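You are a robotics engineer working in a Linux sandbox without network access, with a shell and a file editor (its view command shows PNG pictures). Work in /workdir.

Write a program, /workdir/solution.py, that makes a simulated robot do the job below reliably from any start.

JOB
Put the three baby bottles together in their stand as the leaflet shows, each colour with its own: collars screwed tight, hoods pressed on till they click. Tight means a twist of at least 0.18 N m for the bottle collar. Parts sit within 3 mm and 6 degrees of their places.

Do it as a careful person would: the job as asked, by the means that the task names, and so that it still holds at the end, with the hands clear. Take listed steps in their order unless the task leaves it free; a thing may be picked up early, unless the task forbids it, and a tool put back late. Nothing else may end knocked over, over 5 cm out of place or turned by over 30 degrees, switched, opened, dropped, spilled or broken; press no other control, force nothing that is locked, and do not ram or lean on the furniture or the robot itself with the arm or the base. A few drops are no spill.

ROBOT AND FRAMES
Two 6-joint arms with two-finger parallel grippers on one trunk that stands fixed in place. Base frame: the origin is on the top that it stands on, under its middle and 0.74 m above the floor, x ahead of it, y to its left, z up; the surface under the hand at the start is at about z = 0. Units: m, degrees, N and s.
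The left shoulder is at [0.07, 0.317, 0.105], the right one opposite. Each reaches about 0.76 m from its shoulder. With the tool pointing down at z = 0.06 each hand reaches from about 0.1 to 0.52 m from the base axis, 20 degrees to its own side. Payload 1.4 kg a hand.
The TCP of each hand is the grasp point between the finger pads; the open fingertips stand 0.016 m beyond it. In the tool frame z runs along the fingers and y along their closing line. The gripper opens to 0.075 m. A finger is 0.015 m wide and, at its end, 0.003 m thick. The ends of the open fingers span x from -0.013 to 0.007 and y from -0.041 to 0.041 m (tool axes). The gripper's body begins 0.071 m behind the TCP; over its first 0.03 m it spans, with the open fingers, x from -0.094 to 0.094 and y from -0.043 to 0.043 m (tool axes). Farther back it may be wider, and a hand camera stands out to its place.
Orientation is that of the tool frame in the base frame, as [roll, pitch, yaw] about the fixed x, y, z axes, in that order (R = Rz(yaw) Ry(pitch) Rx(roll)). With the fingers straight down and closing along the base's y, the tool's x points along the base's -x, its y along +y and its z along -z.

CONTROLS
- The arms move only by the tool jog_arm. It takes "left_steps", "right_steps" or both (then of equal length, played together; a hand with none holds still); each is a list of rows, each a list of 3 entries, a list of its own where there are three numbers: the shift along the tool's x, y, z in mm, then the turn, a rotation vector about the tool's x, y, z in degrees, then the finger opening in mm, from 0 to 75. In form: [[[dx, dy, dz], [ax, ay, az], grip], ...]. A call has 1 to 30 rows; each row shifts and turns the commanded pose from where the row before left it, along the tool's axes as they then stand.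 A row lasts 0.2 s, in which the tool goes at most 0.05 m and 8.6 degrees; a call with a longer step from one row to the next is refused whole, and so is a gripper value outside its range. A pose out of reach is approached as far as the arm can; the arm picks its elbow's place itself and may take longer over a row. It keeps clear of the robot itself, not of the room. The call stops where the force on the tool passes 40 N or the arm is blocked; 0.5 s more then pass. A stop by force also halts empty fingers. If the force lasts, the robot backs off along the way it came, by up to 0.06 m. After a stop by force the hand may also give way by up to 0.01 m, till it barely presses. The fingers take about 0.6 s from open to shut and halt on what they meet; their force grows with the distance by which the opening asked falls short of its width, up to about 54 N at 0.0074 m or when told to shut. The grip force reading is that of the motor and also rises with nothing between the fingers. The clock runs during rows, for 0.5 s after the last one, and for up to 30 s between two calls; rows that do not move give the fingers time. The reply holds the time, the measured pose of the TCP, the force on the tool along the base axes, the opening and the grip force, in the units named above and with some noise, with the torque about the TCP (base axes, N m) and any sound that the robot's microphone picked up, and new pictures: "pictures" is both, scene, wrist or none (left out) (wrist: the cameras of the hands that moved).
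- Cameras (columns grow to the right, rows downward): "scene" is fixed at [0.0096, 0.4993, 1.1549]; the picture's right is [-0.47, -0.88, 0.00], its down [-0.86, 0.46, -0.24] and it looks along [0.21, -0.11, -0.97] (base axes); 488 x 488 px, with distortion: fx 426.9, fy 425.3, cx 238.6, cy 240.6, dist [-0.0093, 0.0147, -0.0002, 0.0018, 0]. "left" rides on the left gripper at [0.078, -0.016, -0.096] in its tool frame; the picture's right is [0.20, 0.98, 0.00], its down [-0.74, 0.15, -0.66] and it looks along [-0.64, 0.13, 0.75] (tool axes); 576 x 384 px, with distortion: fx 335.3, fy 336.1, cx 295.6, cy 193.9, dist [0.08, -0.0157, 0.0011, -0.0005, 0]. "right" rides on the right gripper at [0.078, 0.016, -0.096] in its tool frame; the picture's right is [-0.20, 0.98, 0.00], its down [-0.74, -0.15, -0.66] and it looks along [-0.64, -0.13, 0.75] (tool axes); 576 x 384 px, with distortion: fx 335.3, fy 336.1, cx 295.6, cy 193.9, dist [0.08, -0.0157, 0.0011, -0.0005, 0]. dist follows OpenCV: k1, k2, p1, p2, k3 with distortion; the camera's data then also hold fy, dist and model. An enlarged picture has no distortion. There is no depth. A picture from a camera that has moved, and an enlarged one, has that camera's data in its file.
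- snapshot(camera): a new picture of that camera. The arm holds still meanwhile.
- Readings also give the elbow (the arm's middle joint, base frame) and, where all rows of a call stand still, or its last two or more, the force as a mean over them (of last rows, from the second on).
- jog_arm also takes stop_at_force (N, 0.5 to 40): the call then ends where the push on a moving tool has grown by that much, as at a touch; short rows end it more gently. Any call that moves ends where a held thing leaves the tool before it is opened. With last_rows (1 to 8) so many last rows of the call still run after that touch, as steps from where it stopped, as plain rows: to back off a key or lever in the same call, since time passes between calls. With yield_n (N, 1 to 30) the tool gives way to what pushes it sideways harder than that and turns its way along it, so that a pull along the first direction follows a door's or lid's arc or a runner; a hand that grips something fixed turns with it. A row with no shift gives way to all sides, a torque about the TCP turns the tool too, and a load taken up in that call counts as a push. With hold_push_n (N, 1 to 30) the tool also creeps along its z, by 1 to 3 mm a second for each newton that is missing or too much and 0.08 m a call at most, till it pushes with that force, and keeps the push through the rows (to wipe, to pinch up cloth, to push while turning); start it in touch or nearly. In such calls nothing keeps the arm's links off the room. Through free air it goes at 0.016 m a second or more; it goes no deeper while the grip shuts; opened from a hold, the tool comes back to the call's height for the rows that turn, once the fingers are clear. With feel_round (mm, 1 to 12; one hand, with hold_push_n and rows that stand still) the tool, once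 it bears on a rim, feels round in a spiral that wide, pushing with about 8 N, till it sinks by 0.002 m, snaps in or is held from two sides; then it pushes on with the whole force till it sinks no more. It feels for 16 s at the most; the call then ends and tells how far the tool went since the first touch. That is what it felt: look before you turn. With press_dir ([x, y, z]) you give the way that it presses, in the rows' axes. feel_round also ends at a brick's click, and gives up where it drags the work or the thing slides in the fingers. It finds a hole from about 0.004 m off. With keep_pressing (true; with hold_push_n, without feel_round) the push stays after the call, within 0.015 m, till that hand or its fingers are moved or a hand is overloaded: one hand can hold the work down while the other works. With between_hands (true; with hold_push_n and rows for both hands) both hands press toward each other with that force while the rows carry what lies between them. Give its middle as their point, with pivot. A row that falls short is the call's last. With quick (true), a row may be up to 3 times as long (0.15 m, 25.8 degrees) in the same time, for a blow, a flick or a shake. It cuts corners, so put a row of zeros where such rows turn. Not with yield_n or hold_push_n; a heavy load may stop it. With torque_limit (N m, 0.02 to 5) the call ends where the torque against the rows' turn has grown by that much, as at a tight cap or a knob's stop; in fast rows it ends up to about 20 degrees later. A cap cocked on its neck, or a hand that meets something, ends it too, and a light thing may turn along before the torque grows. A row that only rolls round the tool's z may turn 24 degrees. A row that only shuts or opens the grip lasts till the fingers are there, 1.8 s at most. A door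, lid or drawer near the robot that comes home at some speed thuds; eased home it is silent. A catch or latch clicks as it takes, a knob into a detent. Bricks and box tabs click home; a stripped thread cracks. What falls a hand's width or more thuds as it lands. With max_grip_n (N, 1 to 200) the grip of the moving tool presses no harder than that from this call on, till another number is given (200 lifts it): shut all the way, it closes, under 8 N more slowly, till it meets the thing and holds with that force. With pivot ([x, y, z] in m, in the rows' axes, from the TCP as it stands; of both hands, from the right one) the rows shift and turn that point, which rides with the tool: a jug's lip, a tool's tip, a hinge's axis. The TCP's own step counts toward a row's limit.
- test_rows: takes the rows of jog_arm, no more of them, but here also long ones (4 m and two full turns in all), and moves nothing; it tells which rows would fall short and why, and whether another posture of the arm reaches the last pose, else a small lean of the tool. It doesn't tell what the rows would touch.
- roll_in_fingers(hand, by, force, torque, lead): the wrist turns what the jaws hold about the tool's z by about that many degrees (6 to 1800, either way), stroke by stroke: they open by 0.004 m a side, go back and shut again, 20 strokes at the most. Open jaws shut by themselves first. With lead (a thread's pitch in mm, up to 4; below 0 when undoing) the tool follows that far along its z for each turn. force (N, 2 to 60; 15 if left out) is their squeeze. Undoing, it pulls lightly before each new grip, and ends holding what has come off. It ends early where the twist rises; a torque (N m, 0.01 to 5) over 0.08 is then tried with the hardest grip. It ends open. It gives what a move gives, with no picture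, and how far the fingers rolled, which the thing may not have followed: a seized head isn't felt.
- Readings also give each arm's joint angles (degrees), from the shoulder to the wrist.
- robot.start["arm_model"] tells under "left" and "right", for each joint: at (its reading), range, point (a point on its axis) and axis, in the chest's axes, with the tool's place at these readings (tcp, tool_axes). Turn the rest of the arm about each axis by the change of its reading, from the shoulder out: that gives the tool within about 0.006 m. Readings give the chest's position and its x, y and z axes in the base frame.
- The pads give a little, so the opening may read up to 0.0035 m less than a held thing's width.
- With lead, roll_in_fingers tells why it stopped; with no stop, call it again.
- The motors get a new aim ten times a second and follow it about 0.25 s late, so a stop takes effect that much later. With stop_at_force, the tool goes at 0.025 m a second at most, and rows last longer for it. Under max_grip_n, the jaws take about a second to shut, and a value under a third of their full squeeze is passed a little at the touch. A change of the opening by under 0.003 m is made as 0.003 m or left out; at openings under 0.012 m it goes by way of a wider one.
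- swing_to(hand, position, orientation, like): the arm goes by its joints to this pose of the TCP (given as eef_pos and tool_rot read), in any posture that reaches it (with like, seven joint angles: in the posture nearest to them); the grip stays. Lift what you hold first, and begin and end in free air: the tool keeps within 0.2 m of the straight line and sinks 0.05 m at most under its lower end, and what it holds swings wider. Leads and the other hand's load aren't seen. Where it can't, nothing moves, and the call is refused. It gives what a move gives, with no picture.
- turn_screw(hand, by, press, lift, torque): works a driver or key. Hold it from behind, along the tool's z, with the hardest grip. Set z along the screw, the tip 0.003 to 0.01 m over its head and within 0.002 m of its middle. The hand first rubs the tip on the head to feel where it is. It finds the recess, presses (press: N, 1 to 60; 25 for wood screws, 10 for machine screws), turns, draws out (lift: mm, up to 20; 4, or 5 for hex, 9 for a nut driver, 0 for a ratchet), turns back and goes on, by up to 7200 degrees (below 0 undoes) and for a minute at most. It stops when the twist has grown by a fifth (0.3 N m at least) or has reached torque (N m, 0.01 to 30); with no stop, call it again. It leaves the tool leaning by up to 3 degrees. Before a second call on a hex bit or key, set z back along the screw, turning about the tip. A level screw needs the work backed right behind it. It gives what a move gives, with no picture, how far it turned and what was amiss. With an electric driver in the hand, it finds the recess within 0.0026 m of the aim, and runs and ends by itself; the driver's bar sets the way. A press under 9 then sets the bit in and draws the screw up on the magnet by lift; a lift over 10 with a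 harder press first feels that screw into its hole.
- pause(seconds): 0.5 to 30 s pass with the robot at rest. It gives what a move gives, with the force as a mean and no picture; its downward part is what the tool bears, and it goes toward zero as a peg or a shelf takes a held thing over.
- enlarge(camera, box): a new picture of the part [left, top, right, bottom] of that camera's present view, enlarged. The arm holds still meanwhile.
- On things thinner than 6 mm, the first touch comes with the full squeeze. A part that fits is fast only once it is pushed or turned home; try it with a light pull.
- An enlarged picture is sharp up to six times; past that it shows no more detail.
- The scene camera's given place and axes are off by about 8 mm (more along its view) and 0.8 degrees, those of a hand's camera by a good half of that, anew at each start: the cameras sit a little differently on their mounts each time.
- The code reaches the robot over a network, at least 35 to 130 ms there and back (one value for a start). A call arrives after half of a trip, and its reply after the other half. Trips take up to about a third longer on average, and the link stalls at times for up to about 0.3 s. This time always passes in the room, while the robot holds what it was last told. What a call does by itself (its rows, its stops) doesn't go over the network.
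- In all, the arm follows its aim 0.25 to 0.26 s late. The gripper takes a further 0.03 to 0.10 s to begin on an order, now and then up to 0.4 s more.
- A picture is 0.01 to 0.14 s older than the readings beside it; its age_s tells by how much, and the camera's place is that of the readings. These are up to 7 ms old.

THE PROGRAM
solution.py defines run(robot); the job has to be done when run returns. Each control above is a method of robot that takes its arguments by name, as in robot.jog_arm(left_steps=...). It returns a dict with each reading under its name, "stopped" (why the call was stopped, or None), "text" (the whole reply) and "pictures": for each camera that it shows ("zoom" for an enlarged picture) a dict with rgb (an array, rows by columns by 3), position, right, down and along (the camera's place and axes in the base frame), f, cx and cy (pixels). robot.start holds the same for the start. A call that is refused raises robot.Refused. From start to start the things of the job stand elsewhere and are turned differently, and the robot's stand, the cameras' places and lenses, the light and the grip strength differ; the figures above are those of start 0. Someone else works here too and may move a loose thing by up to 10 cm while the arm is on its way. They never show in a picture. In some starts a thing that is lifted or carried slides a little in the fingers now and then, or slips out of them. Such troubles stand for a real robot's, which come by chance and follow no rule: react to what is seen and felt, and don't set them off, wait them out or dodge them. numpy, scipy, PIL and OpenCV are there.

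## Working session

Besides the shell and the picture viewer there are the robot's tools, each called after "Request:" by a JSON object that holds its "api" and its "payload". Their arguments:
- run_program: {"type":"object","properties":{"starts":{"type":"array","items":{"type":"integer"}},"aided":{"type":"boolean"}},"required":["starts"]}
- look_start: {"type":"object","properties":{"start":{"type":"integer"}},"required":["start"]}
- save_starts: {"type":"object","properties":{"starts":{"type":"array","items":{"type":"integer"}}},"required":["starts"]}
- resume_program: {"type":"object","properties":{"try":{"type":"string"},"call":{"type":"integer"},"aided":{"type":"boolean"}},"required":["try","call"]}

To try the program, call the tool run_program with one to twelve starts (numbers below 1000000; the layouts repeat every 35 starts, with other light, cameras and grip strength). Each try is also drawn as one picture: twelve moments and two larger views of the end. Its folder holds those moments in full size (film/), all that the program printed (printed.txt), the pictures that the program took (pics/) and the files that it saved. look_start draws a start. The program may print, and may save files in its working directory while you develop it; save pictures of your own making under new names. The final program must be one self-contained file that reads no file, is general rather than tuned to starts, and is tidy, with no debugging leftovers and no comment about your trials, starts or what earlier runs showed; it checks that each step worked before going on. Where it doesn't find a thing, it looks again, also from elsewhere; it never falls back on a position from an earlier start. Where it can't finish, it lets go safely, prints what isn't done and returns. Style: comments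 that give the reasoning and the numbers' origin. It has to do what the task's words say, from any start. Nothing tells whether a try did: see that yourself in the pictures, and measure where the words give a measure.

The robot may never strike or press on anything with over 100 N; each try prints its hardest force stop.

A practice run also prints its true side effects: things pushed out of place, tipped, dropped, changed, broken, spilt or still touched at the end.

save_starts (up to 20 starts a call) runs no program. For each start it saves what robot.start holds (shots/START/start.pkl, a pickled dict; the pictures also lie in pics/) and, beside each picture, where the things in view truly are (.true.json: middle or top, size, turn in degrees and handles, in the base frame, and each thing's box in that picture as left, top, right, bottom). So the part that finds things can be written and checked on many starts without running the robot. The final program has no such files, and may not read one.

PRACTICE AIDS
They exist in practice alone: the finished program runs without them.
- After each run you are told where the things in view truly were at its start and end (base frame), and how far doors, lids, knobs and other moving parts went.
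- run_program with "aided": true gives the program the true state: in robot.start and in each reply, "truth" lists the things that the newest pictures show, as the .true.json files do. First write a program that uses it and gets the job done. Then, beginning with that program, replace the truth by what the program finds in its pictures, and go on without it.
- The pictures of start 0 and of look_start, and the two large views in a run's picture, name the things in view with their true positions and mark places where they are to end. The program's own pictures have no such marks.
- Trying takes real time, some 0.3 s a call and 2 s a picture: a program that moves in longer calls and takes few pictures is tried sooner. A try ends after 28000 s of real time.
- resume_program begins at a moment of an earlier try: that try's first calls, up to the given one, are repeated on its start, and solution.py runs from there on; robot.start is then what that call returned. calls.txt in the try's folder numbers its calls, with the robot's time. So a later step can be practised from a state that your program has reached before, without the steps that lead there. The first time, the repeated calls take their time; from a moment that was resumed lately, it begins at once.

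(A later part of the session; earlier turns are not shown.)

View /workdir/v/a.png

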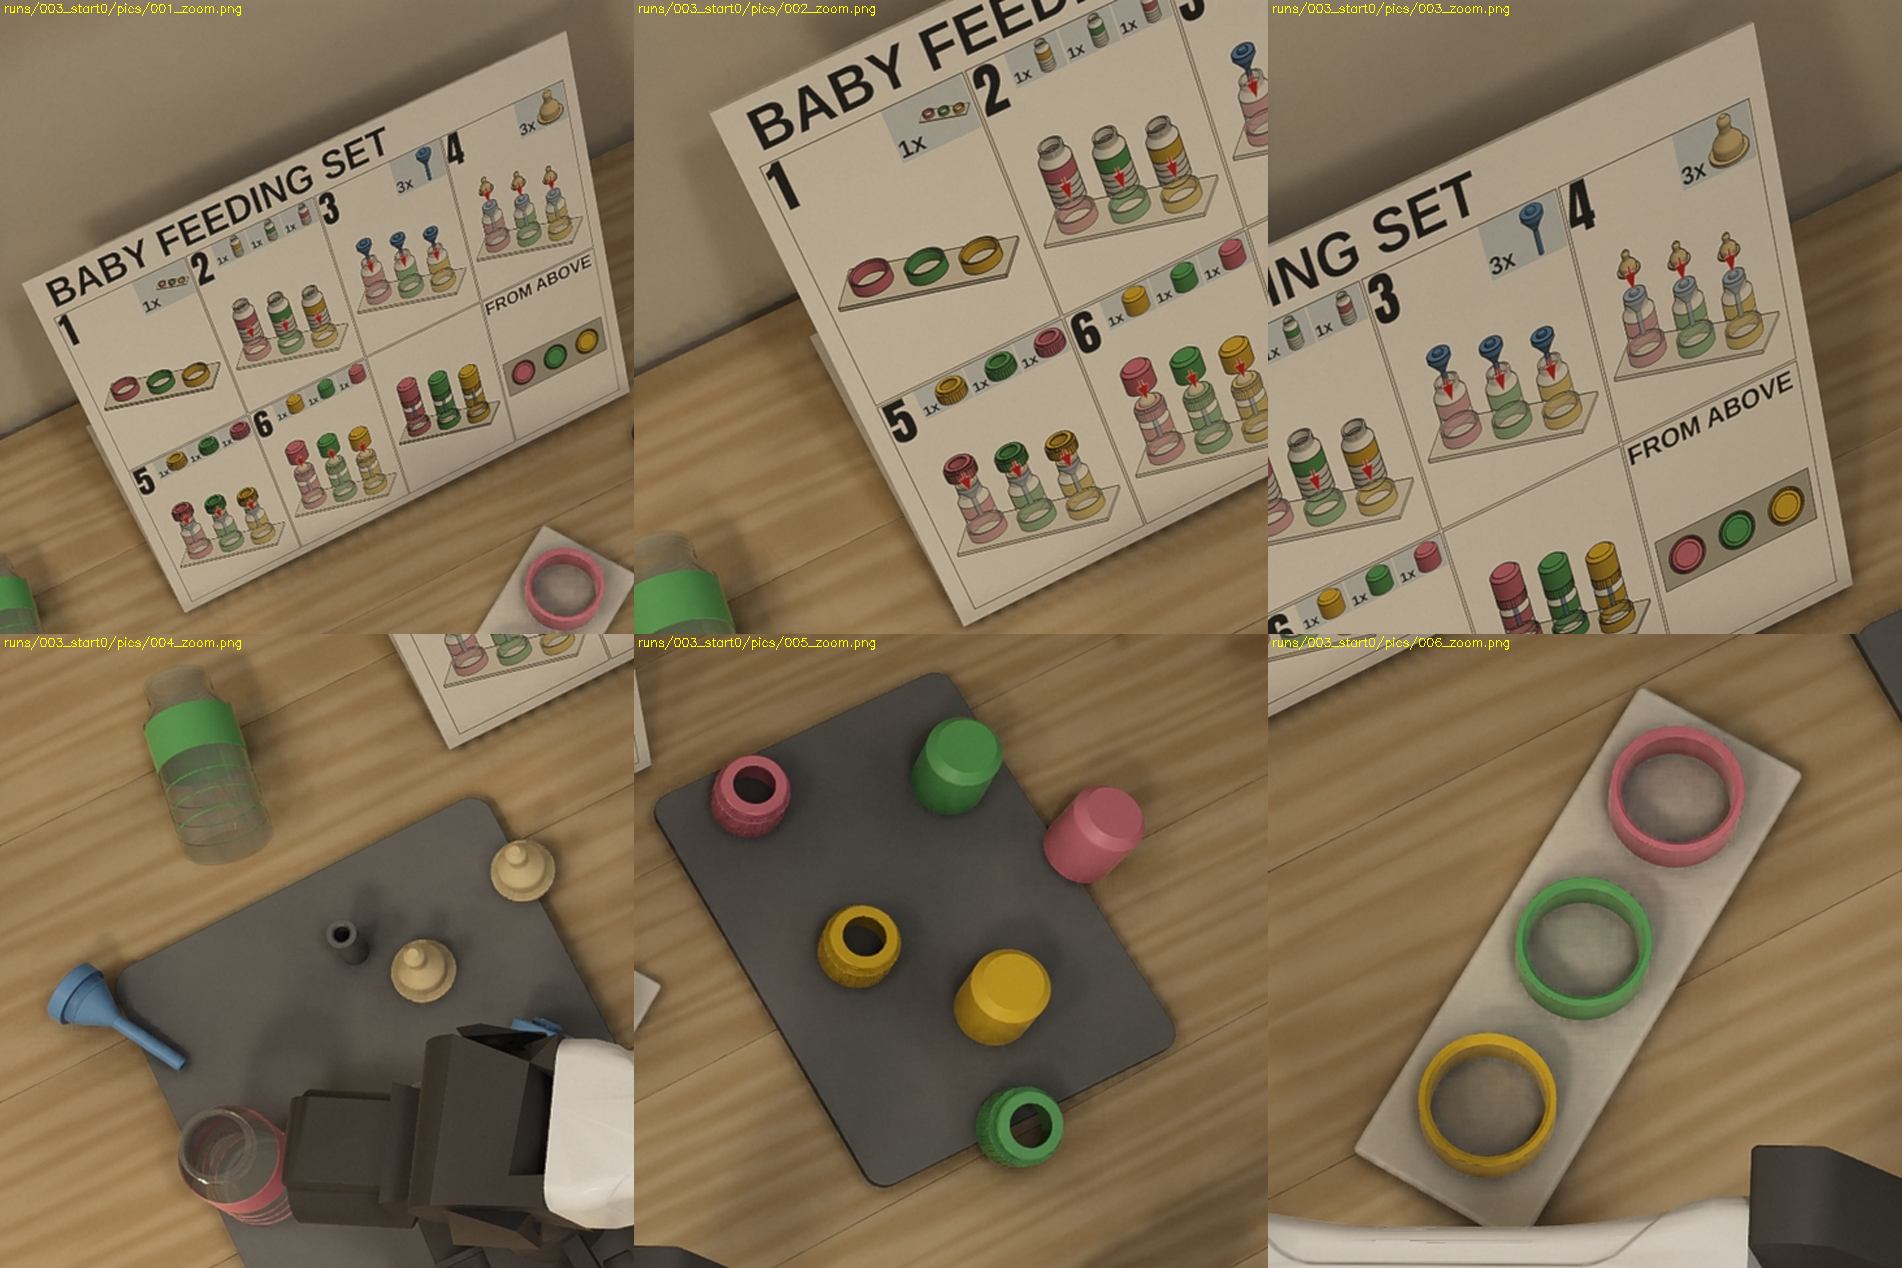

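```bash
cd /workdir; cat > dev/truths.py <<'E'
import json, glob, pickle, numpy as np
def truth(s):
    out=[]
    for c in ('scene','left','right'):
        for t in json.load(open(f'/workdir/shots/{s}/pics/000_{c}.true.json'))['things']:
            if not any(o['name']==t['name'] and o['centre']==t['centre'] for o in out): out.append(t)
    return out
if __name__=='__main__':
  for s in range(35):
    T=truth(s); st=pickle.load(open(f'shots/{s}/start.pkl','rb'))
    print('==',s,len(T),'L',st['left_eef_pos'],st['left_tool_rot'],'R',st['right_eef_pos'],'cam',st['pictures']['scene']['position'],st['pictures']['scene']['f'],st['pictures']['scene']['rgb'].shape, st['pictures']['left']['f'],st['pictures']['left']['rgb'].shape, st['chest position'])
    for n in ('bottle stand','baby bottle','bottle vent','bottle teat','bottle collar','teat hood'):
        print('   ',n.split()[-1],' '.join(f"({t['centre'][0]:.2f},{t['centre'][1]:.2f},{t['centre'][2]:.3f} y{t['yaw']:.0f} t{t['tilt']})" for t in T if t['name']==n), set(tuple(t['size']) for t in T if t['name']==n) if s<3 else '')
E
python3 dev/truths.py
```

```text
== 0 16 L [0.1572, 0.537, 0.13] [-179.8, -0.6, -179.4] R [0.399, -0.2968, 0.131] cam [0.0096 0.4993 1.1549] 426.9 (488, 488, 3) 335.3 (384, 576, 3) [-0.0001, 0.0001, 0.105]
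    stand (0.34,0.27,0.016 y121 t0) {(0.27, 0.09, 0.031)}
    bottle (0.33,0.67,0.063 y135 t0) (0.57,0.60,0.026 y82 t90) (0.09,0.48,0.055 y-1 t0) {(0.052, 0.052, 0.11)}
    vent (0.24,0.51,0.020 y-145 t78) (0.31,0.52,0.020 y27 t78) (0.45,0.71,0.016 y119 t85) {(0.037, 0.037, 0.083)}
    teat (0.19,0.72,0.023 y-23 t14) (0.43,0.47,0.027 y158 t0) (0.40,0.54,0.027 y-141 t0) {(0.037, 0.037, 0.037)}
    collar (0.46,0.01,0.022 y-13 t0) (0.16,-0.03,0.020 y31 t17) (0.33,0.00,0.022 y-107 t0) {(0.052, 0.052, 0.027)}
    hood (0.32,-0.18,0.029 y140 t13) (0.41,-0.12,0.032 y-81 t0) (0.24,-0.06,0.032 y-102 t0) {(0.052, 0.052, 0.047)}
== 1 16 L [0.3991, 0.2967, 0.1297] [-179.6, 0.4, -179.6] R [0.3993, -0.2974, 0.1302] cam [-0.3104 -0.9562  0.3569] 448.9 (488, 488, 3) 335.3 (384, 576, 3) [-0.0001, -0.0001, 0.105]
    stand (0.31,-0.22,0.016 y-153 t0) {(0.27, 0.09, 0.031)}
    bottle (0.46,0.18,0.063 y14 t0) (0.21,0.28,0.026 y4 t90) {(0.052, 0.052, 0.11)}
    vent (0.33,-0.04,0.017 y-119 t72) (0.47,0.01,0.020 y-56 t78) {(0.037, 0.037, 0.083)}
    teat (0.20,0.14,0.023 y79 t18) (0.39,0.02,0.027 y151 t0) (0.53,-0.00,0.027 y-52 t0) {(0.037, 0.037, 0.037)}
    collar (0.48,-0.43,0.022 y-71 t0) (0.28,-0.57,0.022 y8 t0) (0.40,-0.43,0.021 y-10 t18) {(0.052, 0.052, 0.027)}
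    hood (0.38,-0.65,0.032 y25 t0) (0.45,-0.54,0.032 y101 t0) (0.18,-0.66,0.028 y166 t10) {(0.052, 0.052, 0.047)}
== 2 16 L [0.3998, 0.2967, 0.1187] [-179.6, 0.4, -179.5] R [0.3994, -0.2968, 0.1308] cam [-0.252   1.47    0.3888] 658.9 (488, 488, 3) 335.3 (384, 576, 3) [-0.0, 0.0001, 0.1051]
    stand (0.37,0.23,0.016 y-72 t0) {(0.27, 0.09, 0.031)}
    bottle (0.31,0.73,0.026 y2 t90) (0.56,0.49,0.026 y93 t90) (0.08,0.55,0.026 y-82 t90) {(0.052, 0.052, 0.11)}
    vent (0.11,0.43,0.012 y172 t78) (0.40,0.60,0.020 y-7 t78) (0.29,0.45,0.020 y163 t78) {(0.037, 0.037, 0.083)}
    teat (0.19,0.47,0.027 y-59 t0) (0.37,0.45,0.027 y28 t0) (0.46,0.42,0.027 y-118 t0) {(0.037, 0.037, 0.037)}
    collar (0.46,-0.04,0.022 y-46 t0) (0.31,-0.23,0.019 y-67 t12) {(0.052, 0.052, 0.027)}
    hood (0.32,-0.05,0.032 y-173 t0) (0.33,0.02,0.032 y86 t0) (0.18,-0.17,0.032 y163 t0) {(0.052, 0.052, 0.047)}
== 3 16 L [0.3999, 0.2964, 0.1155] [-179.6, 0.6, -179.5] R [0.3976, -0.297, 0.1298] cam [-1.2813  1.8392  0.7347] 658.9 (488, 488, 3) 335.3 (384, 576, 3) [0.0001, 0.0001, 0.105]
    stand (0.36,0.31,0.016 y-13 t0) 
    bottle (0.41,0.64,0.063 y19 t0) (0.49,0.65,0.063 y-92 t0) (0.07,0.46,0.055 y178 t0) 
    vent (0.22,0.48,0.016 y-101 t85) (0.56,0.59,0.017 y-142 t72) (0.45,0.78,0.012 y-147 t78) 
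    teat (0.20,0.67,0.023 y18 t15) (0.33,0.72,0.024 y109 t21) (0.45,0.50,0.027 y-115 t0) 
    collar (0.52,0.06,0.022 y92 t0) (0.22,0.06,0.021 y26 t2) (0.42,0.04,0.022 y-160 t0) 
    hood (0.34,-0.17,0.029 y89 t13) (0.41,-0.17,0.030 y1 t16) (0.24,-0.18,0.028 y41 t11) 
== 4 16 L [0.3995, 0.2963, 0.1303] [-179.3, 0.6, -179.5] R [0.397, -0.2971, 0.1312] cam [-0.0579  0.0991  1.5136] 504.8 (488, 488, 3) 335.3 (384, 576, 3) [-0.0001, 0.0001, 0.1049]
    stand (0.31,0.23,0.016 y19 t0) 
    bottle (0.62,0.56,0.026 y98 t90) (0.35,0.79,0.026 y-173 t90) (0.25,0.79,0.026 y-8 t90) 
    vent (0.20,0.61,0.017 y90 t72) (0.30,0.57,0.020 y9 t78) (0.51,0.47,0.016 y38 t85) 
    teat (0.11,0.50,0.019 y-24 t0) (0.43,0.68,0.027 y124 t0) (0.41,0.62,0.027 y-90 t0) 
    collar (0.49,0.07,0.020 y41 t16) (0.21,0.02,0.020 y-127 t15) (0.38,-0.05,0.022 y113 t0) 
    hood (0.47,-0.18,0.030 y60 t16) (0.35,-0.15,0.032 y25 t0) (0.25,-0.16,0.030 y89 t16) 
== 5 16 L [0.3995, 0.297, 0.1302] [-179.6, 0.4, -179.4] R [0.1573, -0.5371, 0.1308] cam [-0.2384  0.586   0.5631] 391.0 (488, 488, 3) 335.3 (384, 576, 3) [-0.0001, -0.0002, 0.105]
    stand (0.42,-0.29,0.016 y-37 t0) 
    bottle (0.40,0.11,0.063 y78 t0) (0.51,-0.02,0.063 y-125 t0) (0.31,0.11,0.063 y120 t0) 
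    vent (0.19,0.13,0.012 y-157 t78) (0.55,0.25,0.012 y-85 t78) (0.41,0.20,0.017 y2 t72) 
    teat (0.17,-0.02,0.019 y136 t0) (0.34,0.02,0.027 y35 t0) (0.43,0.02,0.027 y-90 t0) 
    collar (0.55,-0.50,0.019 y-1 t12) (0.20,-0.61,0.019 y88 t12) (0.40,-0.66,0.022 y-2 t0) 
    hood (0.36,-0.58,0.032 y-167 t0) (0.45,-0.57,0.032 y3 t0) (0.20,-0.45,0.028 y82 t10) 
== 6 16 L [0.1573, 0.5367, 0.1305] [-179.7, -0.5, -179.4] R [0.3993, -0.297, 0.131] cam [-0.1474 -0.3181  0.8613] 524.0 (488, 488, 3) 335.3 (384, 576, 3) [0.0, -0.0001, 0.105]
    stand (0.36,0.16,0.016 y-15 t0) 
    bottle (0.31,0.60,0.063 y172 t0) (0.43,0.56,0.063 y-180 t0) (0.22,0.63,0.063 y13 t0) 
    vent (0.14,0.44,0.016 y-39 t85) (0.32,0.48,0.020 y79 t78) (0.44,0.38,0.017 y167 t72) 
    teat (0.22,0.52,0.027 y-142 t0) (0.29,0.40,0.027 y-121 t0) (0.55,0.49,0.019 y38 t0) 
    collar (0.36,-0.01,0.022 y-61 t0) (0.24,0.03,0.022 y24 t0) (0.50,-0.06,0.019 y-103 t12) 
    hood (0.30,-0.19,0.032 y-6 t0) (0.46,-0.18,0.032 y-51 t0) (0.17,-0.14,0.032 y-175 t0) 
== 7 16 L [0.1572, 0.5365, 0.13] [-179.8, -0.6, -179.4] R [0.3996, -0.2972, 0.1305] cam [ 0.058  -0.3167  1.0313] 485.1 (488, 488, 3) 335.3 (384, 576, 3) [-0.0001, -0.0001, 0.1047]
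    stand (0.31,0.23,0.016 y113 t0) 
    bottle (0.33,0.60,0.063 y26 t0) (0.45,0.74,0.026 y179 t90) (0.10,0.53,0.055 y23 t0) 
    vent (0.21,0.53,0.016 y-19 t85) (0.41,0.53,0.022 y-7 t81) (0.53,0.53,0.016 y63 t85) 
    teat (0.20,0.46,0.023 y100 t16) (0.41,0.58,0.027 y-93 t0) (0.32,0.43,0.027 y82 t0) 
    collar (0.54,-0.21,0.018 y-167 t11) (0.23,0.01,0.022 y161 t0) (0.40,-0.22,0.020 y54 t15) 
    hood (0.35,0.04,0.030 y-149 t18) (0.42,-0.10,0.032 y126 t0) (0.15,-0.08,0.024 y-127 t0) 
== 8 16 L [0.1575, 0.5372, 0.1297] [-179.9, -0.6, -179.3] R [0.399, -0.2969, 0.1311] cam [-0.4556 -0.5032  0.4634] 334.9 (488, 488, 3) 335.3 (384, 576, 3) [-0.0001, -0.0001, 0.105]
    stand (0.39,0.20,0.016 y-125 t0) 
    bottle (0.40,0.63,0.063 y106 t0) (0.50,0.62,0.063 y125 t0) (0.12,0.51,0.026 y92 t90) 
    vent (0.18,0.44,0.012 y27 t78) (0.35,0.51,0.020 y-171 t78) (0.46,0.53,0.020 y-7 t78) 
    teat (0.06,0.56,0.019 y-73 t0) (0.39,0.40,0.022 y-168 t14) (0.47,0.40,0.024 y-18 t20) 
    collar (0.34,-0.11,0.022 y-13 t0) (0.23,-0.02,0.022 y-48 t0) (0.36,0.01,0.022 y-109 t0) 
    hood (0.41,-0.13,0.032 y-174 t0) (0.55,-0.15,0.030 y-63 t16) (0.24,-0.13,0.032 y-69 t0) 
== 9 16 L [0.3994, 0.2966, 0.114] [-179.4, 0.4, -179.5] R [0.3996, -0.2968, 0.1307] cam [-0.2458 -0.2052  1.4529] 539.4 (488, 488, 3) 335.3 (384, 576, 3) [0.0001, -0.0001, 0.105]
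    stand (0.42,-0.15,0.016 y85 t0) 
    bottle (0.39,0.23,0.063 y-40 t0) (0.50,0.28,0.063 y132 t0) (0.22,0.38,0.026 y178 t90) 
    vent (0.19,0.07,0.017 y118 t72) (0.34,0.12,0.020 y58 t78) (0.48,0.17,0.020 y110 t78) 
    teat (0.29,0.31,0.023 y79 t17) (0.34,0.04,0.024 y-81 t22) (0.49,0.07,0.027 y-52 t0) 
    collar (0.49,-0.34,0.022 y-134 t0) (0.17,-0.39,0.014 y-116 t0) (0.35,-0.37,0.022 y30 t0) 
    hood (0.33,-0.49,0.032 y-169 t0) (0.39,-0.58,0.029 y-83 t12) (0.26,-0.36,0.032 y-87 t0) 
== 10 16 L [0.3996, 0.2968, 0.1307] [-179.6, 0.5, -179.6] R [0.3996, -0.2971, 0.131] cam [ 0.0735 -0.2955  1.1032] 429.8 (488, 488, 3) 335.3 (384, 576, 3) [0.0, -0.0001, 0.1048]
    stand (0.38,-0.03,0.016 y-121 t0) 
    bottle (0.40,0.36,0.063 y-155 t0) (0.52,0.41,0.063 y53 t0) (0.30,0.36,0.063 y-175 t0) 
    vent (0.17,0.32,0.012 y7 t78) (0.37,0.44,0.012 y94 t78) (0.44,0.25,0.020 y-91 t78) 
    teat (0.21,0.21,0.024 y124 t23) (0.55,0.33,0.023 y133 t18) (0.36,0.23,0.027 y170 t0) 
    collar (0.45,-0.25,0.022 y-99 t0) (0.27,-0.36,0.022 y-65 t0) (0.48,-0.34,0.022 y113 t0) 
    hood (0.39,-0.44,0.032 y-48 t0) (0.53,-0.42,0.032 y-27 t0) (0.30,-0.47,0.032 y64 t0) 
== 11 16 L [0.3999, 0.2978, 0.1317] [179.9, 0.6, -179.5] R [0.3998, -0.2963, 0.131] cam [-0.4427 -0.6955  0.4866] 379.8 (488, 488, 3) 335.3 (384, 576, 3) [0.0002, -0.0001, 0.1049]
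    stand (0.35,-0.03,0.016 y65 t0) 
    bottle (0.32,0.39,0.063 y102 t0) (0.45,0.33,0.063 y-166 t0) (0.26,0.18,0.063 y80 t0) 
    vent (0.38,0.27,0.050 y-90 t0) (0.51,0.26,0.020 y15 t78) 
    teat (0.43,0.21,0.027 y-175 t0) (0.55,0.36,0.023 y-17 t16) 
    collar (0.38,-0.29,0.022 y-19 t0) (0.21,-0.35,0.022 y-116 t0) (0.38,-0.37,0.022 y37 t0) 
    hood (0.38,-0.48,0.030 y2 t18) (0.47,-0.34,0.032 y-83 t0) (0.28,-0.45,0.032 y-136 t0) 
== 12 16 L [0.1572, 0.5365, 0.1302] [-179.7, -0.7, -179.4] R [0.3993, -0.297, 0.1308] cam [-0.1765 -0.5538  0.5165] 479.1 (488, 488, 3) 335.3 (384, 576, 3) [-0.0003, -0.0001, 0.1051]
    stand (0.35,0.29,0.016 y158 t0) 
    bottle (0.34,0.79,0.026 y-174 t90) (0.62,0.71,0.026 y-84 t90) (0.26,0.70,0.063 y-62 t0) 
    vent (0.18,0.69,0.012 y-19 t78) (0.49,0.45,0.017 y133 t72) (0.42,0.71,0.016 y-17 t85) 
    teat (0.24,0.48,0.027 y-62 t0) (0.33,0.55,0.027 y-100 t0) (0.54,0.58,0.024 y-74 t25) 
    collar (0.41,-0.17,0.022 y95 t0) (0.23,0.00,0.022 y-173 t0) (0.34,-0.05,0.022 y119 t0) 
    hood (0.31,-0.18,0.032 y-91 t0) (0.20,-0.10,0.028 y58 t11) 
== 13 16 L [0.3996, 0.2967, 0.1299] [-179.6, 0.4, -179.6] R [0.3992, -0.2963, 0.1308] cam [-0.5546 -0.5237  0.4832] 345.7 (488, 488, 3) 335.3 (384, 576, 3) [0.0, 0.0001, 0.105]
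    stand (0.26,0.27,0.016 y158 t0) 
    bottle (0.28,0.79,0.026 y178 t90) (0.42,0.59,0.063 y-80 t0) (0.16,0.69,0.063 y-60 t0) 
    vent (0.10,0.51,0.017 y108 t72) 
    teat (0.01,0.53,0.019 y-7 t0) (0.34,0.52,0.027 y-27 t0) 
    collar (0.38,0.07,0.019 y9 t14) (0.16,0.06,0.022 y4 t0) (0.28,0.03,0.022 y83 t0) 
    hood (0.36,-0.14,0.032 y111 t0) (0.37,-0.01,0.032 y168 t0) (0.10,-0.10,0.032 y49 t0) 
== 14 16 L [0.3997, 0.2965, 0.1301] [-179.6, 0.5, -179.5] R [0.3992, -0.2968, 0.1304] cam [-0.2743 -0.9721  0.5648] 473.2 (488, 488, 3) 335.3 (384, 576, 3) [0.0001, -0.0001, 0.1049]
    stand (0.40,-0.23,0.016 y-39 t0) 
    bottle (0.42,0.28,0.026 y-4 t90) (0.51,0.15,0.063 y78 t0) (0.30,0.13,0.063 y-146 t0) 
    vent (0.10,0.13,0.012 y-26 t78) (0.43,0.11,0.020 y151 t78) (0.49,0.23,0.017 y31 t72) 
    teat (0.40,-0.05,0.023 y167 t16) (0.48,-0.03,0.027 y-87 t0) 
    collar (0.46,-0.61,0.022 y30 t0) (0.15,-0.65,0.014 y-19 t0) (0.38,-0.52,0.022 y56 t0) 
    hood (0.49,-0.44,0.032 y118 t0) (0.33,-0.68,0.028 y-165 t11) (0.27,-0.57,0.032 y77 t0) 
== 15 16 L [0.1592, 0.5363, 0.1299] [-179.8, -0.6, -179.3] R [0.3994, -0.2973, 0.1308] cam [-0.3019  1.7461  0.6647] 658.9 (488, 488, 3) 335.3 (384, 576, 3) [-0.0, -0.0002, 0.105]
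    stand (0.32,0.11,0.016 y165 t0) 
    bottle (0.49,0.56,0.063 y-166 t0) (0.48,0.48,0.063 y156 t0) (0.10,0.57,0.026 y72 t90) 
    vent (0.23,0.63,0.016 y-150 t85) (0.34,0.51,0.020 y-11 t78) (0.26,0.49,0.020 y40 t78) 
    teat (0.18,0.39,0.023 y22 t17) (0.29,0.38,0.027 y-64 t0) (0.37,0.38,0.027 y-174 t0) 
    collar (0.22,-0.13,0.022 y-125 t0) (0.32,-0.12,0.022 y70 t0) 
    hood (0.33,-0.24,0.032 y136 t0) (0.45,-0.18,0.032 y-71 t0) (0.15,-0.25,0.028 y-64 t11) 
== 16 16 L [0.3994, 0.2963, 0.1312] [-179.5, 0.4, -179.6] R [0.3995, -0.2966, 0.1307] cam [-0.0839 -0.0009  0.6238] 235.1 (488, 488, 3) 335.3 (384, 576, 3) [0.0, 0.0001, 0.105]
    stand (0.38,-0.10,0.016 y13 t0) 
    bottle (0.37,0.39,0.063 y-89 t0) (0.46,0.39,0.063 y-30 t0) (0.16,0.18,0.055 y127 t0) 
    vent (0.39,0.29,0.020 y6 t78) (0.38,0.45,0.016 y-134 t85) 
    teat (0.28,0.36,0.027 y-43 t0) (0.44,0.16,0.019 y-153 t0) (0.52,0.31,0.027 y90 t0) 
    collar (0.45,-0.29,0.022 y-114 t0) (0.30,-0.33,0.022 y177 t0) (0.48,-0.48,0.019 y54 t12) 
    hood (0.33,-0.47,0.030 y28 t16) (0.47,-0.38,0.032 y-171 t0) (0.20,-0.44,0.029 y23 t14) 
== 17 16 L [0.3992, 0.2961, 0.1338] [-179.4, 0.4, -179.5] R [0.3991, -0.2968, 0.1309] cam [-0.6427  2.0879  0.7578] 658.9 (488, 488, 3) 335.3 (384, 576, 3) [-0.0001, 0.0001, 0.1049]
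    stand (0.35,0.17,0.016 y-180 t0) 
    bottle (0.44,0.48,0.063 y-100 t0) (0.62,0.48,0.026 y-82 t90) (0.29,0.58,0.026 y6 t90) 
    vent (0.31,0.44,0.020 y-98 t78) (0.45,0.30,0.020 y-41 t78) (0.45,0.37,0.020 y20 t78) 
    teat (0.16,0.41,0.019 y33 t0) (0.32,0.34,0.027 y77 t0) (0.53,0.29,0.027 y-19 t0) 
    collar (0.53,-0.22,0.022 y62 t0) (0.37,-0.11,0.019 y167 t12) 
    hood (0.39,-0.33,0.032 y-35 t0) (0.48,-0.33,0.032 y-19 t0) (0.22,-0.34,0.029 y142 t15) 
== 18 16 L [0.2141, 0.5103, 0.1281] [-180.0, -0.8, -179.5] R [0.399, -0.297, 0.1308] cam [0.0057 0.1823 1.1608] 455.7 (488, 488, 3) 335.3 (384, 576, 3) [0.0001, 0.0001, 0.1051]
    stand (0.33,0.06,0.016 y25 t0) 
    bottle (0.38,0.41,0.063 y-49 t0) (0.37,0.59,0.026 y1 t90) (0.29,0.47,0.063 y-80 t0) 
    vent (0.23,0.26,0.012 y-117 t78) (0.43,0.28,0.016 y-1 t85) (0.50,0.44,0.020 y-170 t78) 
    teat (0.20,0.40,0.024 y92 t21) (0.33,0.33,0.027 y1 t0) (0.49,0.26,0.023 y149 t17) 
    collar (0.48,-0.25,0.022 y-62 t0) (0.23,-0.21,0.022 y160 t0) (0.37,-0.17,0.022 y-94 t0) 
    hood (0.39,-0.38,0.029 y12 t14) (0.48,-0.33,0.032 y98 t0) (0.28,-0.34,0.032 y46 t0) 
== 19 16 L [0.2053, 0.6188, 0.1173] [179.8, -0.3, -179.3] R [0.3986, -0.2964, 0.1305] cam [-0.4531  2.1636  0.9458] 658.9 (488, 488, 3) 335.3 (384, 576, 3) [-0.0, -0.0001, 0.1052]
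    stand (0.39,0.19,0.016 y-165 t0) 
    bottle (0.62,0.51,0.026 y-85 t90) (0.48,0.60,0.063 y157 t0) (0.12,0.52,0.026 y-100 t90) 
    vent (0.26,0.62,0.017 y-30 t72) (0.34,0.48,0.020 y168 t78) (0.34,0.44,0.020 y-89 t78) 
    teat (0.20,0.38,0.023 y119 t15) (0.43,0.40,0.027 y-70 t0) (0.51,0.39,0.027 y171 t0) 
    collar (0.44,-0.11,0.022 y137 t0) (0.23,-0.27,0.020 y-111 t16) (0.44,-0.27,0.020 y39 t16) 
    hood (0.33,-0.21,0.032 y-62 t0) (0.52,-0.22,0.032 y-177 t0) (0.23,-0.18,0.032 y-25 t0) 
== 20 16 L [0.3996, 0.297, 0.131] [-179.5, 0.6, -179.5] R [0.3993, -0.2968, 0.1309] cam [-0.163   1.3985  0.6794] 658.9 (488, 488, 3) 335.3 (384, 576, 3) [-0.0001, -0.0, 0.105]
    stand (0.37,0.23,0.016 y109 t0) 
    bottle (0.25,0.62,0.063 y-112 t0) (0.35,0.64,0.063 y124 t0) (0.02,0.62,0.026 y-94 t90) 
    vent (0.17,0.49,0.020 y-118 t78) (0.40,0.42,0.016 y156 t72) (0.39,0.54,0.020 y-115 t78) 
    teat (0.07,0.47,0.019 y159 t0) (0.30,0.41,0.024 y3 t24) (0.23,0.43,0.027 y157 t0) 
    collar (0.38,-0.10,0.022 y122 t0) (0.08,-0.09,0.018 y-43 t11) (0.27,-0.06,0.022 y135 t0) 
    hood (0.35,-0.18,0.032 y-76 t0) (0.28,0.03,0.032 y168 t0) (0.17,-0.07,0.032 y-125 t0) 
== 21 16 L [0.3998, 0.2964, 0.1375] [-179.5, 0.5, -179.5] R [0.3974, -0.2973, 0.1296] cam [-1.0462  2.0466  0.675 ] 658.9 (488, 488, 3) 335.3 (384, 576, 3) [0.0001, -0.0, 0.105]
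    stand (0.33,0.21,0.016 y166 t0) 
    bottle (0.36,0.65,0.063 y75 t0) (0.45,0.70,0.063 y-167 t0) (0.18,0.67,0.063 y76 t0) 
    vent (0.13,0.62,0.012 y69 t78) (0.31,0.48,0.017 y-180 t72) (0.34,0.71,0.016 y-126 t85) 
    teat (0.12,0.46,0.019 y168 t0) (0.39,0.45,0.019 y-127 t0) (0.28,0.58,0.027 y-142 t0) 
    collar (0.47,0.03,0.020 y85 t15) (0.16,0.03,0.022 y-167 t0) (0.32,0.04,0.022 y143 t0) 
    hood (0.28,-0.18,0.030 y-144 t15) (0.43,-0.12,0.032 y127 t0) (0.15,-0.12,0.029 y24 t14) 
== 22 16 L [0.3997, 0.2967, 0.1301] [-179.6, 0.5, -179.5] R [0.3993, -0.2968, 0.1305] cam [-0.3096 -0.5561  0.5391] 415.4 (488, 488, 3) 335.3 (384, 576, 3) [0.0001, -0.0, 0.105]
    stand (0.32,0.16,0.016 y-140 t0) 
    bottle (0.33,0.55,0.063 y-90 t0) (0.45,0.39,0.063 y135 t0) (0.09,0.46,0.055 y-28 t0) 
    vent (0.06,0.59,0.012 y-23 t78) (0.37,0.46,0.020 y-143 t78) (0.30,0.37,0.016 y132 t72) 
    teat (0.44,0.57,0.027 y78 t0) (0.34,0.62,0.023 y-141 t15) 
    collar (0.39,-0.26,0.022 y83 t0) (0.15,-0.11,0.020 y135 t17) (0.31,-0.02,0.019 y97 t12) 
    hood (0.49,-0.14,0.030 y65 t15) (0.40,-0.17,0.032 y-150 t0) 
== 23 16 L [0.1757, 0.5301, 0.1303] [-179.8, -0.6, -179.5] R [0.3991, -0.297, 0.1306] cam [-0.699   2.0837  1.12  ] 658.9 (488, 488, 3) 335.3 (384, 576, 3) [-0.0001, 0.0, 0.105]
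    stand (0.38,0.16,0.016 y94 t0) 
    bottle (0.37,0.69,0.026 y-177 t90) (0.36,0.52,0.063 y-77 t0) (0.14,0.50,0.026 y98 t90) 
    vent (0.21,0.42,0.016 y-133 t85) (0.49,0.62,0.017 y-52 t72) (0.49,0.48,0.020 y-139 t78) 
    teat (0.23,0.38,0.027 y-179 t0) (0.43,0.37,0.027 y59 t0) (0.52,0.35,0.023 y169 t19) 
    collar (0.49,-0.03,0.020 y-180 t15) (0.23,-0.13,0.022 y-172 t0) (0.35,-0.07,0.022 y12 t0) 
    hood (0.51,-0.27,0.028 y-95 t12) (0.43,-0.16,0.032 y-15 t0) (0.20,-0.22,0.032 y150 t0) 
== 24 16 L [0.1602, 0.5354, 0.1288] [-179.5, -0.2, -179.5] R [0.3992, -0.2972, 0.1304] cam [-0.3201 -0.57    0.5977] 439.1 (488, 488, 3) 335.3 (384, 576, 3) [0.0, -0.0002, 0.1049]
    stand (0.30,0.12,0.016 y29 t0) 
    bottle (0.50,0.52,0.063 y127 t0) (0.33,0.44,0.063 y-8 t0) (0.28,0.52,0.063 y-172 t0) 
    vent (0.20,0.48,0.016 y-98 t85) (0.39,0.61,0.017 y9 t72) (0.49,0.67,0.012 y-165 t78) 
    teat (0.21,0.36,0.027 y5 t0) (0.36,0.36,0.027 y-167 t0) (0.40,0.45,0.027 y19 t0) 
    collar (0.51,-0.04,0.022 y23 t0) (0.17,-0.20,0.014 y133 t0) (0.43,-0.09,0.022 y177 t0) 
    hood (0.37,-0.23,0.032 y12 t0) (0.51,-0.27,0.030 y175 t17) (0.31,-0.12,0.032 y161 t0) 
== 25 16 L [0.3998, 0.2964, 0.1181] [-179.5, 0.5, -179.4] R [0.3995, -0.297, 0.1307] cam [-0.4828  1.0577  0.5657] 580.4 (488, 488, 3) 335.3 (384, 576, 3) [-0.0001, 0.0, 0.1049]
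    stand (0.32,-0.09,0.016 y27 t0) 
    bottle (0.33,0.35,0.063 y82 t0) (0.35,0.18,0.063 y-123 t0) (0.23,0.33,0.063 y-173 t0) 
    vent (0.17,0.09,0.012 y142 t78) (0.51,0.34,0.017 y-83 t72) (0.45,0.14,0.019 y-3 t80) 
    teat (0.02,0.12,0.019 y136 t0) (0.26,0.21,0.027 y-75 t0) (0.49,0.21,0.024 y119 t21) 
    collar (0.39,-0.53,0.019 y43 t12) (0.25,-0.47,0.022 y159 t0) (0.34,-0.27,0.020 y-127 t15) 
    hood (0.27,-0.38,0.032 y-97 t0) (0.45,-0.39,0.032 y70 t0) (0.10,-0.49,0.024 y9 t0) 
== 26 16 L [0.3997, 0.2961, 0.1306] [-179.5, 0.4, -179.4] R [0.3995, -0.2962, 0.1311] cam [-0.1459  1.3118  0.6167] 658.9 (488, 488, 3) 335.3 (384, 576, 3) [-0.0, -0.0, 0.1049]
    stand (0.33,-0.01,0.016 y39 t0) 
    bottle (0.35,0.49,0.026 y2 t90) (0.44,0.36,0.063 y122 t0) (0.27,0.48,0.026 y-2 t90) 
    vent (0.20,0.30,0.012 y176 t78) (0.35,0.25,0.020 y-141 t78) (0.52,0.29,0.016 y81 t85) 
    teat (0.53,0.17,0.027 y-167 t0) (0.46,0.20,0.027 y54 t0) 
    collar (0.54,-0.35,0.022 y179 t0) (0.24,-0.24,0.019 y85 t13) (0.44,-0.24,0.019 y173 t13) 
    hood (0.40,-0.32,0.032 y-123 t0) (0.33,-0.40,0.032 y111 t0) (0.21,-0.36,0.029 y-101 t14) 
== 27 16 L [0.3998, 0.2967, 0.1155] [-179.4, 0.5, -179.5] R [0.4, -0.2966, 0.131] cam [-0.3805 -0.8536  0.3901] 354.2 (488, 488, 3) 335.3 (384, 576, 3) [0.0, 0.0001, 0.105]
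    stand (0.33,-0.14,0.016 y-20 t0) 
    bottle (0.36,0.27,0.063 y83 t0) (0.23,0.14,0.063 y173 t0) 
    vent (0.20,0.07,0.017 y90 t72) (0.39,0.15,0.020 y-86 t78) (0.46,0.19,0.020 y-51 t78) 
    teat (0.16,0.13,0.019 y-99 t0) (0.50,0.32,0.023 y94 t17) 
    collar (0.45,-0.43,0.022 y-48 t0) (0.28,-0.34,0.022 y-62 t0) (0.37,-0.33,0.020 y117 t16) 
    hood (0.43,-0.54,0.032 y47 t0) (0.55,-0.56,0.028 y27 t11) (0.15,-0.44,0.024 y106 t0) 
== 28 16 L [0.3997, 0.2966, 0.1097] [-179.5, 0.5, -179.5] R [0.3992, -0.2964, 0.1309] cam [-0.3511  0.9931  0.5522] 386.5 (488, 488, 3) 335.3 (384, 576, 3) [-0.0, -0.0, 0.105]
    stand (0.28,0.20,0.016 y-174 t0) 
    bottle (0.25,0.71,0.063 y0 t0) (0.37,0.70,0.063 y17 t0) (0.15,0.64,0.063 y-13 t0) 
    vent (0.06,0.68,0.012 y92 t78) (0.23,0.58,0.020 y145 t78) (0.21,0.48,0.016 y90 t72) 
    teat (0.13,0.56,0.027 y-35 t0) (0.45,0.53,0.019 y-101 t0) (0.33,0.49,0.027 y151 t0) 
    collar (0.29,0.08,0.019 y-130 t12) (0.14,-0.18,0.022 y12 t0) (0.28,-0.03,0.022 y159 t0) 
    hood (0.28,-0.14,0.032 y56 t0) (0.41,-0.11,0.032 y50 t0) (0.10,-0.06,0.032 y-165 t0) 
== 29 16 L [0.2139, 0.5105, 0.132] [180.0, -0.7, -179.4] R [0.3992, -0.297, 0.131] cam [0.044  0.1733 1.1455] 457.3 (488, 488, 3) 335.3 (384, 576, 3) [-0.0, 0.0001, 0.1053]
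    stand (0.38,0.04,0.016 y-4 t0) 
    bottle (0.38,0.45,0.063 y-90 t0) (0.44,0.29,0.063 y-126 t0) (0.30,0.48,0.063 y171 t0) 
    vent (0.18,0.32,0.012 y-134 t78) (0.38,0.37,0.050 y-90 t0) (0.53,0.41,0.017 y-161 t72) 
    teat (0.55,0.33,0.023 y72 t17) (0.52,0.26,0.024 y-147 t24) 
    collar (0.32,-0.20,0.022 y-79 t0) (0.24,-0.16,0.022 y-15 t0) (0.47,-0.37,0.022 y-161 t0) 
    hood (0.34,-0.35,0.032 y61 t0) (0.42,-0.28,0.032 y92 t0) (0.26,-0.31,0.032 y172 t0) 
== 30 16 L [0.1751, 0.5301, 0.1303] [-179.8, -0.6, -179.4] R [0.3994, -0.2969, 0.1311] cam [0.0573 1.2281 0.3924] 405.7 (488, 488, 3) 335.3 (384, 576, 3) [-0.0001, 0.0001, 0.1051]
    stand (0.42,0.16,0.016 y54 t0) 
    bottle (0.40,0.58,0.063 y147 t0) (0.53,0.58,0.063 y23 t0) (0.26,0.69,0.026 y6 t90) 
    vent (0.23,0.42,0.016 y-77 t85) (0.32,0.44,0.020 y148 t78) (0.42,0.50,0.020 y162 t78) 
    teat (0.08,0.45,0.019 y138 t0) (0.42,0.37,0.027 y-95 t0) (0.51,0.35,0.024 y147 t19) 
    collar (0.55,-0.09,0.020 y-153 t16) (0.27,-0.15,0.022 y-19 t0) (0.45,-0.12,0.022 y120 t0) 
    hood (0.44,-0.28,0.029 y169 t15) (0.29,-0.26,0.032 y175 t0) 
== 31 16 L [0.3995, 0.2964, 0.1292] [-179.5, 0.5, -179.4] R [0.3998, -0.2963, 0.1308] cam [-0.2987 -0.7973  0.3416] 508.8 (488, 488, 3) 335.3 (384, 576, 3) [0.0, 0.0001, 0.105]
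    stand (0.30,-0.04,0.016 y123 t0) 
    bottle (0.34,0.37,0.063 y-92 t0) (0.58,0.34,0.026 y93 t90) (0.25,0.40,0.063 y44 t0) 
    vent (0.17,0.16,0.012 y167 t78) (0.44,0.20,0.020 y-125 t78) (0.40,0.38,0.020 y57 t78) 
    teat (0.24,0.17,0.024 y-51 t22) (0.32,0.32,0.027 y-116 t0) (0.55,0.41,0.019 y113 t0) 
    collar (0.32,-0.47,0.020 y-148 t16) (0.21,-0.24,0.021 y129 t8) (0.41,-0.31,0.022 y168 t0) 
    hood (0.32,-0.29,0.032 y-32 t0) (0.46,-0.21,0.030 y71 t16) (0.22,-0.38,0.032 y-92 t0) 
== 32 16 L [0.1572, 0.5372, 0.1324] [-179.9, -0.7, -179.5] R [0.3994, -0.2968, 0.1307] cam [-1.3618  1.7901  0.6655] 658.9 (488, 488, 3) 335.3 (384, 576, 3) [0.0001, -0.0001, 0.105]
    stand (0.41,0.25,0.016 y50 t0) 
    bottle (0.34,0.60,0.063 y-114 t0) (0.61,0.70,0.026 y90 t90) (0.27,0.38,0.026 y-7 t90) 
    vent (0.23,0.59,0.016 y-78 t85) (0.48,0.49,0.020 y-66 t78) (0.51,0.58,0.020 y-154 t78) 
    teat (0.10,0.58,0.019 y147 t0) (0.34,0.51,0.027 y77 t0) (0.44,0.67,0.027 y109 t0) 
    collar (0.47,-0.02,0.022 y170 t0) (0.16,-0.05,0.014 y65 t0) 
    hood (0.47,-0.18,0.028 y38 t10) (0.37,-0.16,0.032 y19 t0) (0.27,-0.17,0.032 y-164 t0) 
== 33 16 L [0.4, 0.2968, 0.1318] [-179.6, 0.5, -179.5] R [0.3995, -0.297, 0.1307] cam [-0.3622 -0.9922  0.4267] 365.2 (488, 488, 3) 335.3 (384, 576, 3) [-0.0001, -0.0001, 0.105]
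    stand (0.42,-0.26,0.016 y-113 t0) 
    bottle (0.35,0.18,0.063 y-49 t0) (0.45,0.17,0.063 y101 t0) (0.15,-0.05,0.055 y-115 t0) 
    vent (0.56,0.13,0.017 y-56 t72) (0.44,0.09,0.020 y121 t78) 
    teat (0.18,0.08,0.019 y-31 t0) (0.39,-0.02,0.027 y34 t0) (0.51,-0.02,0.027 y60 t0) 
    collar (0.48,-0.51,0.022 y-161 t0) (0.15,-0.59,0.014 y-20 t0) (0.40,-0.51,0.022 y45 t0) 
    hood (0.48,-0.67,0.030 y-47 t15) (0.50,-0.59,0.032 y-99 t0) (0.30,-0.60,0.032 y31 t0) 
== 34 16 L [0.1573, 0.537, 0.1295] [-179.8, -0.6, -179.4] R [0.3992, -0.297, 0.1308] cam [-0.4074  0.8437  0.4208] 482.1 (488, 488, 3) 335.3 (384, 576, 3) [-0.0, -0.0, 0.1048]
    stand (0.35,0.16,0.016 y125 t0) 
    bottle (0.34,0.55,0.063 y123 t0) (0.48,0.59,0.063 y173 t0) (0.25,0.60,0.063 y158 t0) 
    vent (0.14,0.44,0.012 y134 t78) (0.29,0.42,0.020 y71 t78) (0.51,0.37,0.017 y-176 t72) 
    teat (0.21,0.35,0.019 y177 t0) (0.39,0.47,0.027 y-151 t0) (0.44,0.36,0.023 y145 t18) 
    collar (0.51,-0.11,0.022 y-102 t0) (0.23,-0.06,0.022 y-48 t1) (0.33,-0.04,0.022 y3 t0) 
    hood (0.37,-0.23,0.032 y44 t0) (0.49,-0.26,0.032 y-171 t0) (0.23,-0.23,0.032 y-17 t0) 
```

```bash
cd /workdir; cat > dev/hello.py <<'E'
X=1
E
cat > solution.py <<'E'
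import os, sys, time, pickle
import numpy as np
def run(robot):
    print(os.getcwd(), os.listdir('.'), os.cpu_count())
    try:
        sys.path.insert(0,'/workdir/dev'); import hello; print('import ok')
    except Exception as e: print(e)
    print([a for a in dir(robot) if not a.startswith('_')])
    def t(f,**k):
        t0=time.time(); r=f(**k); print('--',f.__name__ if hasattr(f,'__name__') else f, round(time.time()-t0,2)); print(r['text']); return r
    Z=[[0,0,0],[0,0,0],75]
    r=t(robot.jog_arm,right_steps=[Z])
    r=t(robot.jog_arm,right_steps=[Z]*30)
    r=t(robot.jog_arm,right_steps=[[[0,0,10],[0,0,0],75]])
    r=t(robot.jog_arm,right_steps=[[[0,0,1],[0,0,0],75]])
    r=t(robot.jog_arm,right_steps=[[[0,0,1],[0,0,0],75]])
    r=t(robot.jog_arm,right_steps=[[[0,0,-12],[0,0,0],75]])
    r=t(robot.jog_arm,right_steps=[[[0,0,0],[0,-5,0],75]]*9,pictures='both')
    print(r.keys(), r.get('truth'))
    r=t(robot.snapshot,camera='right')
    r=t(robot.snapshot,camera='scene')
    r=t(robot.enlarge,camera='right',box=[100,100,400,300])
    r=t(robot.test_rows,right_steps=[[[0,0,-200],[0,0,0],75]])
    r=t(robot.pause,seconds=10)
    t0=time.time(); a=np.random.rand(1000,1000); a@a; print(time.time()-t0)
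E
```

```text
(no output)
```

Request:
{"api": "run_program", "payload": {"starts": [1], "aided": true}}

```text
start 1: the program ran to its end; ended at 24 s after 12 calls; force stops 0; side effects: none; picture: runs/004_start1/film.png
truly, at the start (base frame, m): bottle stand middle [0.311, -0.221, 0.016], turned -153.0 degrees; bottle teat middle [0.202, 0.136, 0.023], turned 79.0 degrees; baby bottle middle [0.455, 0.182, 0.063], turned 14.0 degrees; bottle vent middle [0.325, -0.038, 0.017], turned -119.0 degrees; bottle teat middle [0.392, 0.021, 0.027], turned 151.0 degrees; baby bottle middle [0.206, 0.277, 0.026], turned 4.0 degrees; bottle vent middle [0.465, 0.014, 0.02], turned -56.0 degrees; bottle teat middle [0.53, -0.002, 0.027], turned -52.0 degrees; bottle collar middle [0.48, -0.435, 0.022], turned -71.0 degrees; teat hood middle [0.375, -0.646, 0.032], turned 25.0 degrees; bottle collar middle [0.276, -0.575, 0.022], turned 8.0 degrees; teat hood middle [0.449, -0.54, 0.032], turned 101.0 degrees; bottle collar middle [0.4, -0.426, 0.021], turned -10.0 degrees; teat hood middle [0.185, -0.662, 0.028], turned 166.0 degrees; drying board middle [0.375, 0.085, 0.022], turned -90.0 degrees; yellow towel middle [0.284, 0.496, 0.015], its own corners [[0.179, 0.369, 0.001], [0.37, 0.378, 0.002], [0.381, 0.619, 0.001], [0.188, 0.613, 0.001]], 33% lying open
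truly, at the end (base frame, m): bottle stand middle [0.311, -0.221, 0.016], turned -153.0 degrees; baby bottle middle [0.315, 0.039, 0.063], turned -84.0 degrees; bottle teat middle [0.202, 0.136, 0.023], turned 79.0 degrees; baby bottle middle [0.455, 0.182, 0.063], turned 14.0 degrees; bottle vent middle [0.325, -0.038, 0.017], turned -119.0 degrees; bottle teat middle [0.392, 0.021, 0.027], turned 151.0 degrees; baby bottle middle [0.206, 0.277, 0.026], turned 4.0 degrees; bottle vent middle [0.465, 0.014, 0.02], turned -56.0 degrees; bottle teat middle [0.53, -0.002, 0.027], turned -52.0 degrees; bottle collar middle [0.48, -0.435, 0.022], turned -71.0 degrees; teat hood middle [0.375, -0.646, 0.032], turned 25.0 degrees; bottle collar middle [0.276, -0.575, 0.022], turned 8.0 degrees; teat hood middle [0.449, -0.54, 0.032], turned 101.0 degrees; bottle collar middle [0.4, -0.426, 0.021], turned -10.0 degrees; teat hood middle [0.185, -0.662, 0.028], turned 166.0 degrees; drying board middle [0.375, 0.085, 0.022], turned -90.0 degrees
'centre': [0.392, 0.021, 0.027], 'size': [0.037, 0.037, 0.037], 'yaw': 151.0, 'tilt': 0, 'foot_top_z': [0.008, 0.045]}, {'name': 'baby bottle', 'centre': [0.206, 0.277, 0.026], 'size': [0.052, 0.052, 0.11], 'yaw': 4.0, 'tilt': 90, 'foot_top_z': [-0.011, 0.063]}, {'name': 'bottle vent', 'centre': [0.465, 0.014, 0.02], 'size': [0.037, 0.037, 0.083], 'yaw': -56.0, 'tilt': 78, 'foot_top_z': [-0.014, 0.055]}, {'name': 'bottle teat', 'centre': [0.53, -0.002, 0.027], 'size': [0.037, 0.037, 0.037], 'yaw': -52.0, 'tilt': 0, 'foot_top_z': [0.008, 0.045]}, {'name': 'bottle collar', 'centre': [0.48, -0.435, 0.022], 'size': [0.052, 0.052, 0.027], 'yaw': -71.0, 'tilt': 0, 'foot_top_z': [0.008, 0.035]}, {'name': 'teat hood', 'centre': [0.375, -0.646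, 0.032], 'size': [0.052, 0.052, 0.047], 'yaw': 25.0, 'tilt': 0, 'foot_top_z': [0.008, 0.055]}, {'name': 'bottle collar', 'centre': [0.276, -0.575, 0.022], 'size': [0.052, 0.052, 0.027], 'yaw': 8.0, 'tilt': 0, 'foot_top_z': [0.008, 0.035]}, {'name': 'teat hood', 'centre': [0.449, -0.54, 0.032], 'size': [0.052, 0.052, 0.047], 'yaw': 101.0, 'tilt': 0, 'foot_top_z': [0.008, 0.055]}, {'name': 'bottle collar', 'centre': [0.4, -0.426, 0.021], 'size': [0.052, 0.052, 0.027], 'yaw': -10.0, 'tilt': 18, 'foot_top_z': [-0.002, 0.044]}, {'name': 'teat hood', 'centre': [0.185, -0.662, 0.028], 'size': [0.052, 0.052, 0.047], 'yaw': 166.0, 'tilt': 10, 'foot_top_z': [-0.001, 0.057]}, {'name': 'drying board', 'centre': [0.375, 0.085, 0.022], 'size': [0.24, 0.32, 0.044], 'yaw': -90.0, 'tilt': 0, 'foot_top_z': [0.0, 0.044]}]
-- call 0.52
taken
-- call 0.51
taken
-- call 0.43
1.94 times; it has an f, cx and cy of its own
-- call 0.12
every row is in reach
-- call 5.99
time_s: 23.9
left_eef_pos: [0.3991, 0.2965, 0.1297]
left_tool_rot: [-179.6, 0.4, -179.6]
left_ft_force: [-0.3, -0.2, -0.8]
left_mean force: [-0.05, -0.02, 0.06]
left_ft_torque: [0.0, 0.01, -0.03]
left_opening: 0.0751
left_gripper_force: 0.0
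left_joint angles: [0.3, 24.8, 0.0, 73.1, 81.7, 89.6, 0.7]
left_elbow: [0.1907, 0.2991, 0.345]
right_eef_pos: [0.3967, -0.2968, 0.1292]
right_tool_rot: [179.7, 44.7, 179.7]
right_ft_force: [1.7, -0.4, 0.9]
right_mean force: [1.62, -0.36, 0.71]
right_ft_torque: [-0.03, 0.06, 0.01]
right_opening: 0.0751
right_gripper_force: 0.0
right_joint angles: [0.6, -15.7, 0.0, 126.0, 25.1, 90.4, 0.7]
right_elbow: [0.0079, -0.3012, 0.3592]
chest position: [-0.0001, -0.0001, 0.105]
chest axes: [[1.0, 0.0, 0.0], [0.0, 1.0, 0.0], [0.0, 0.0, 1.0]]
0.0830390453338623
```

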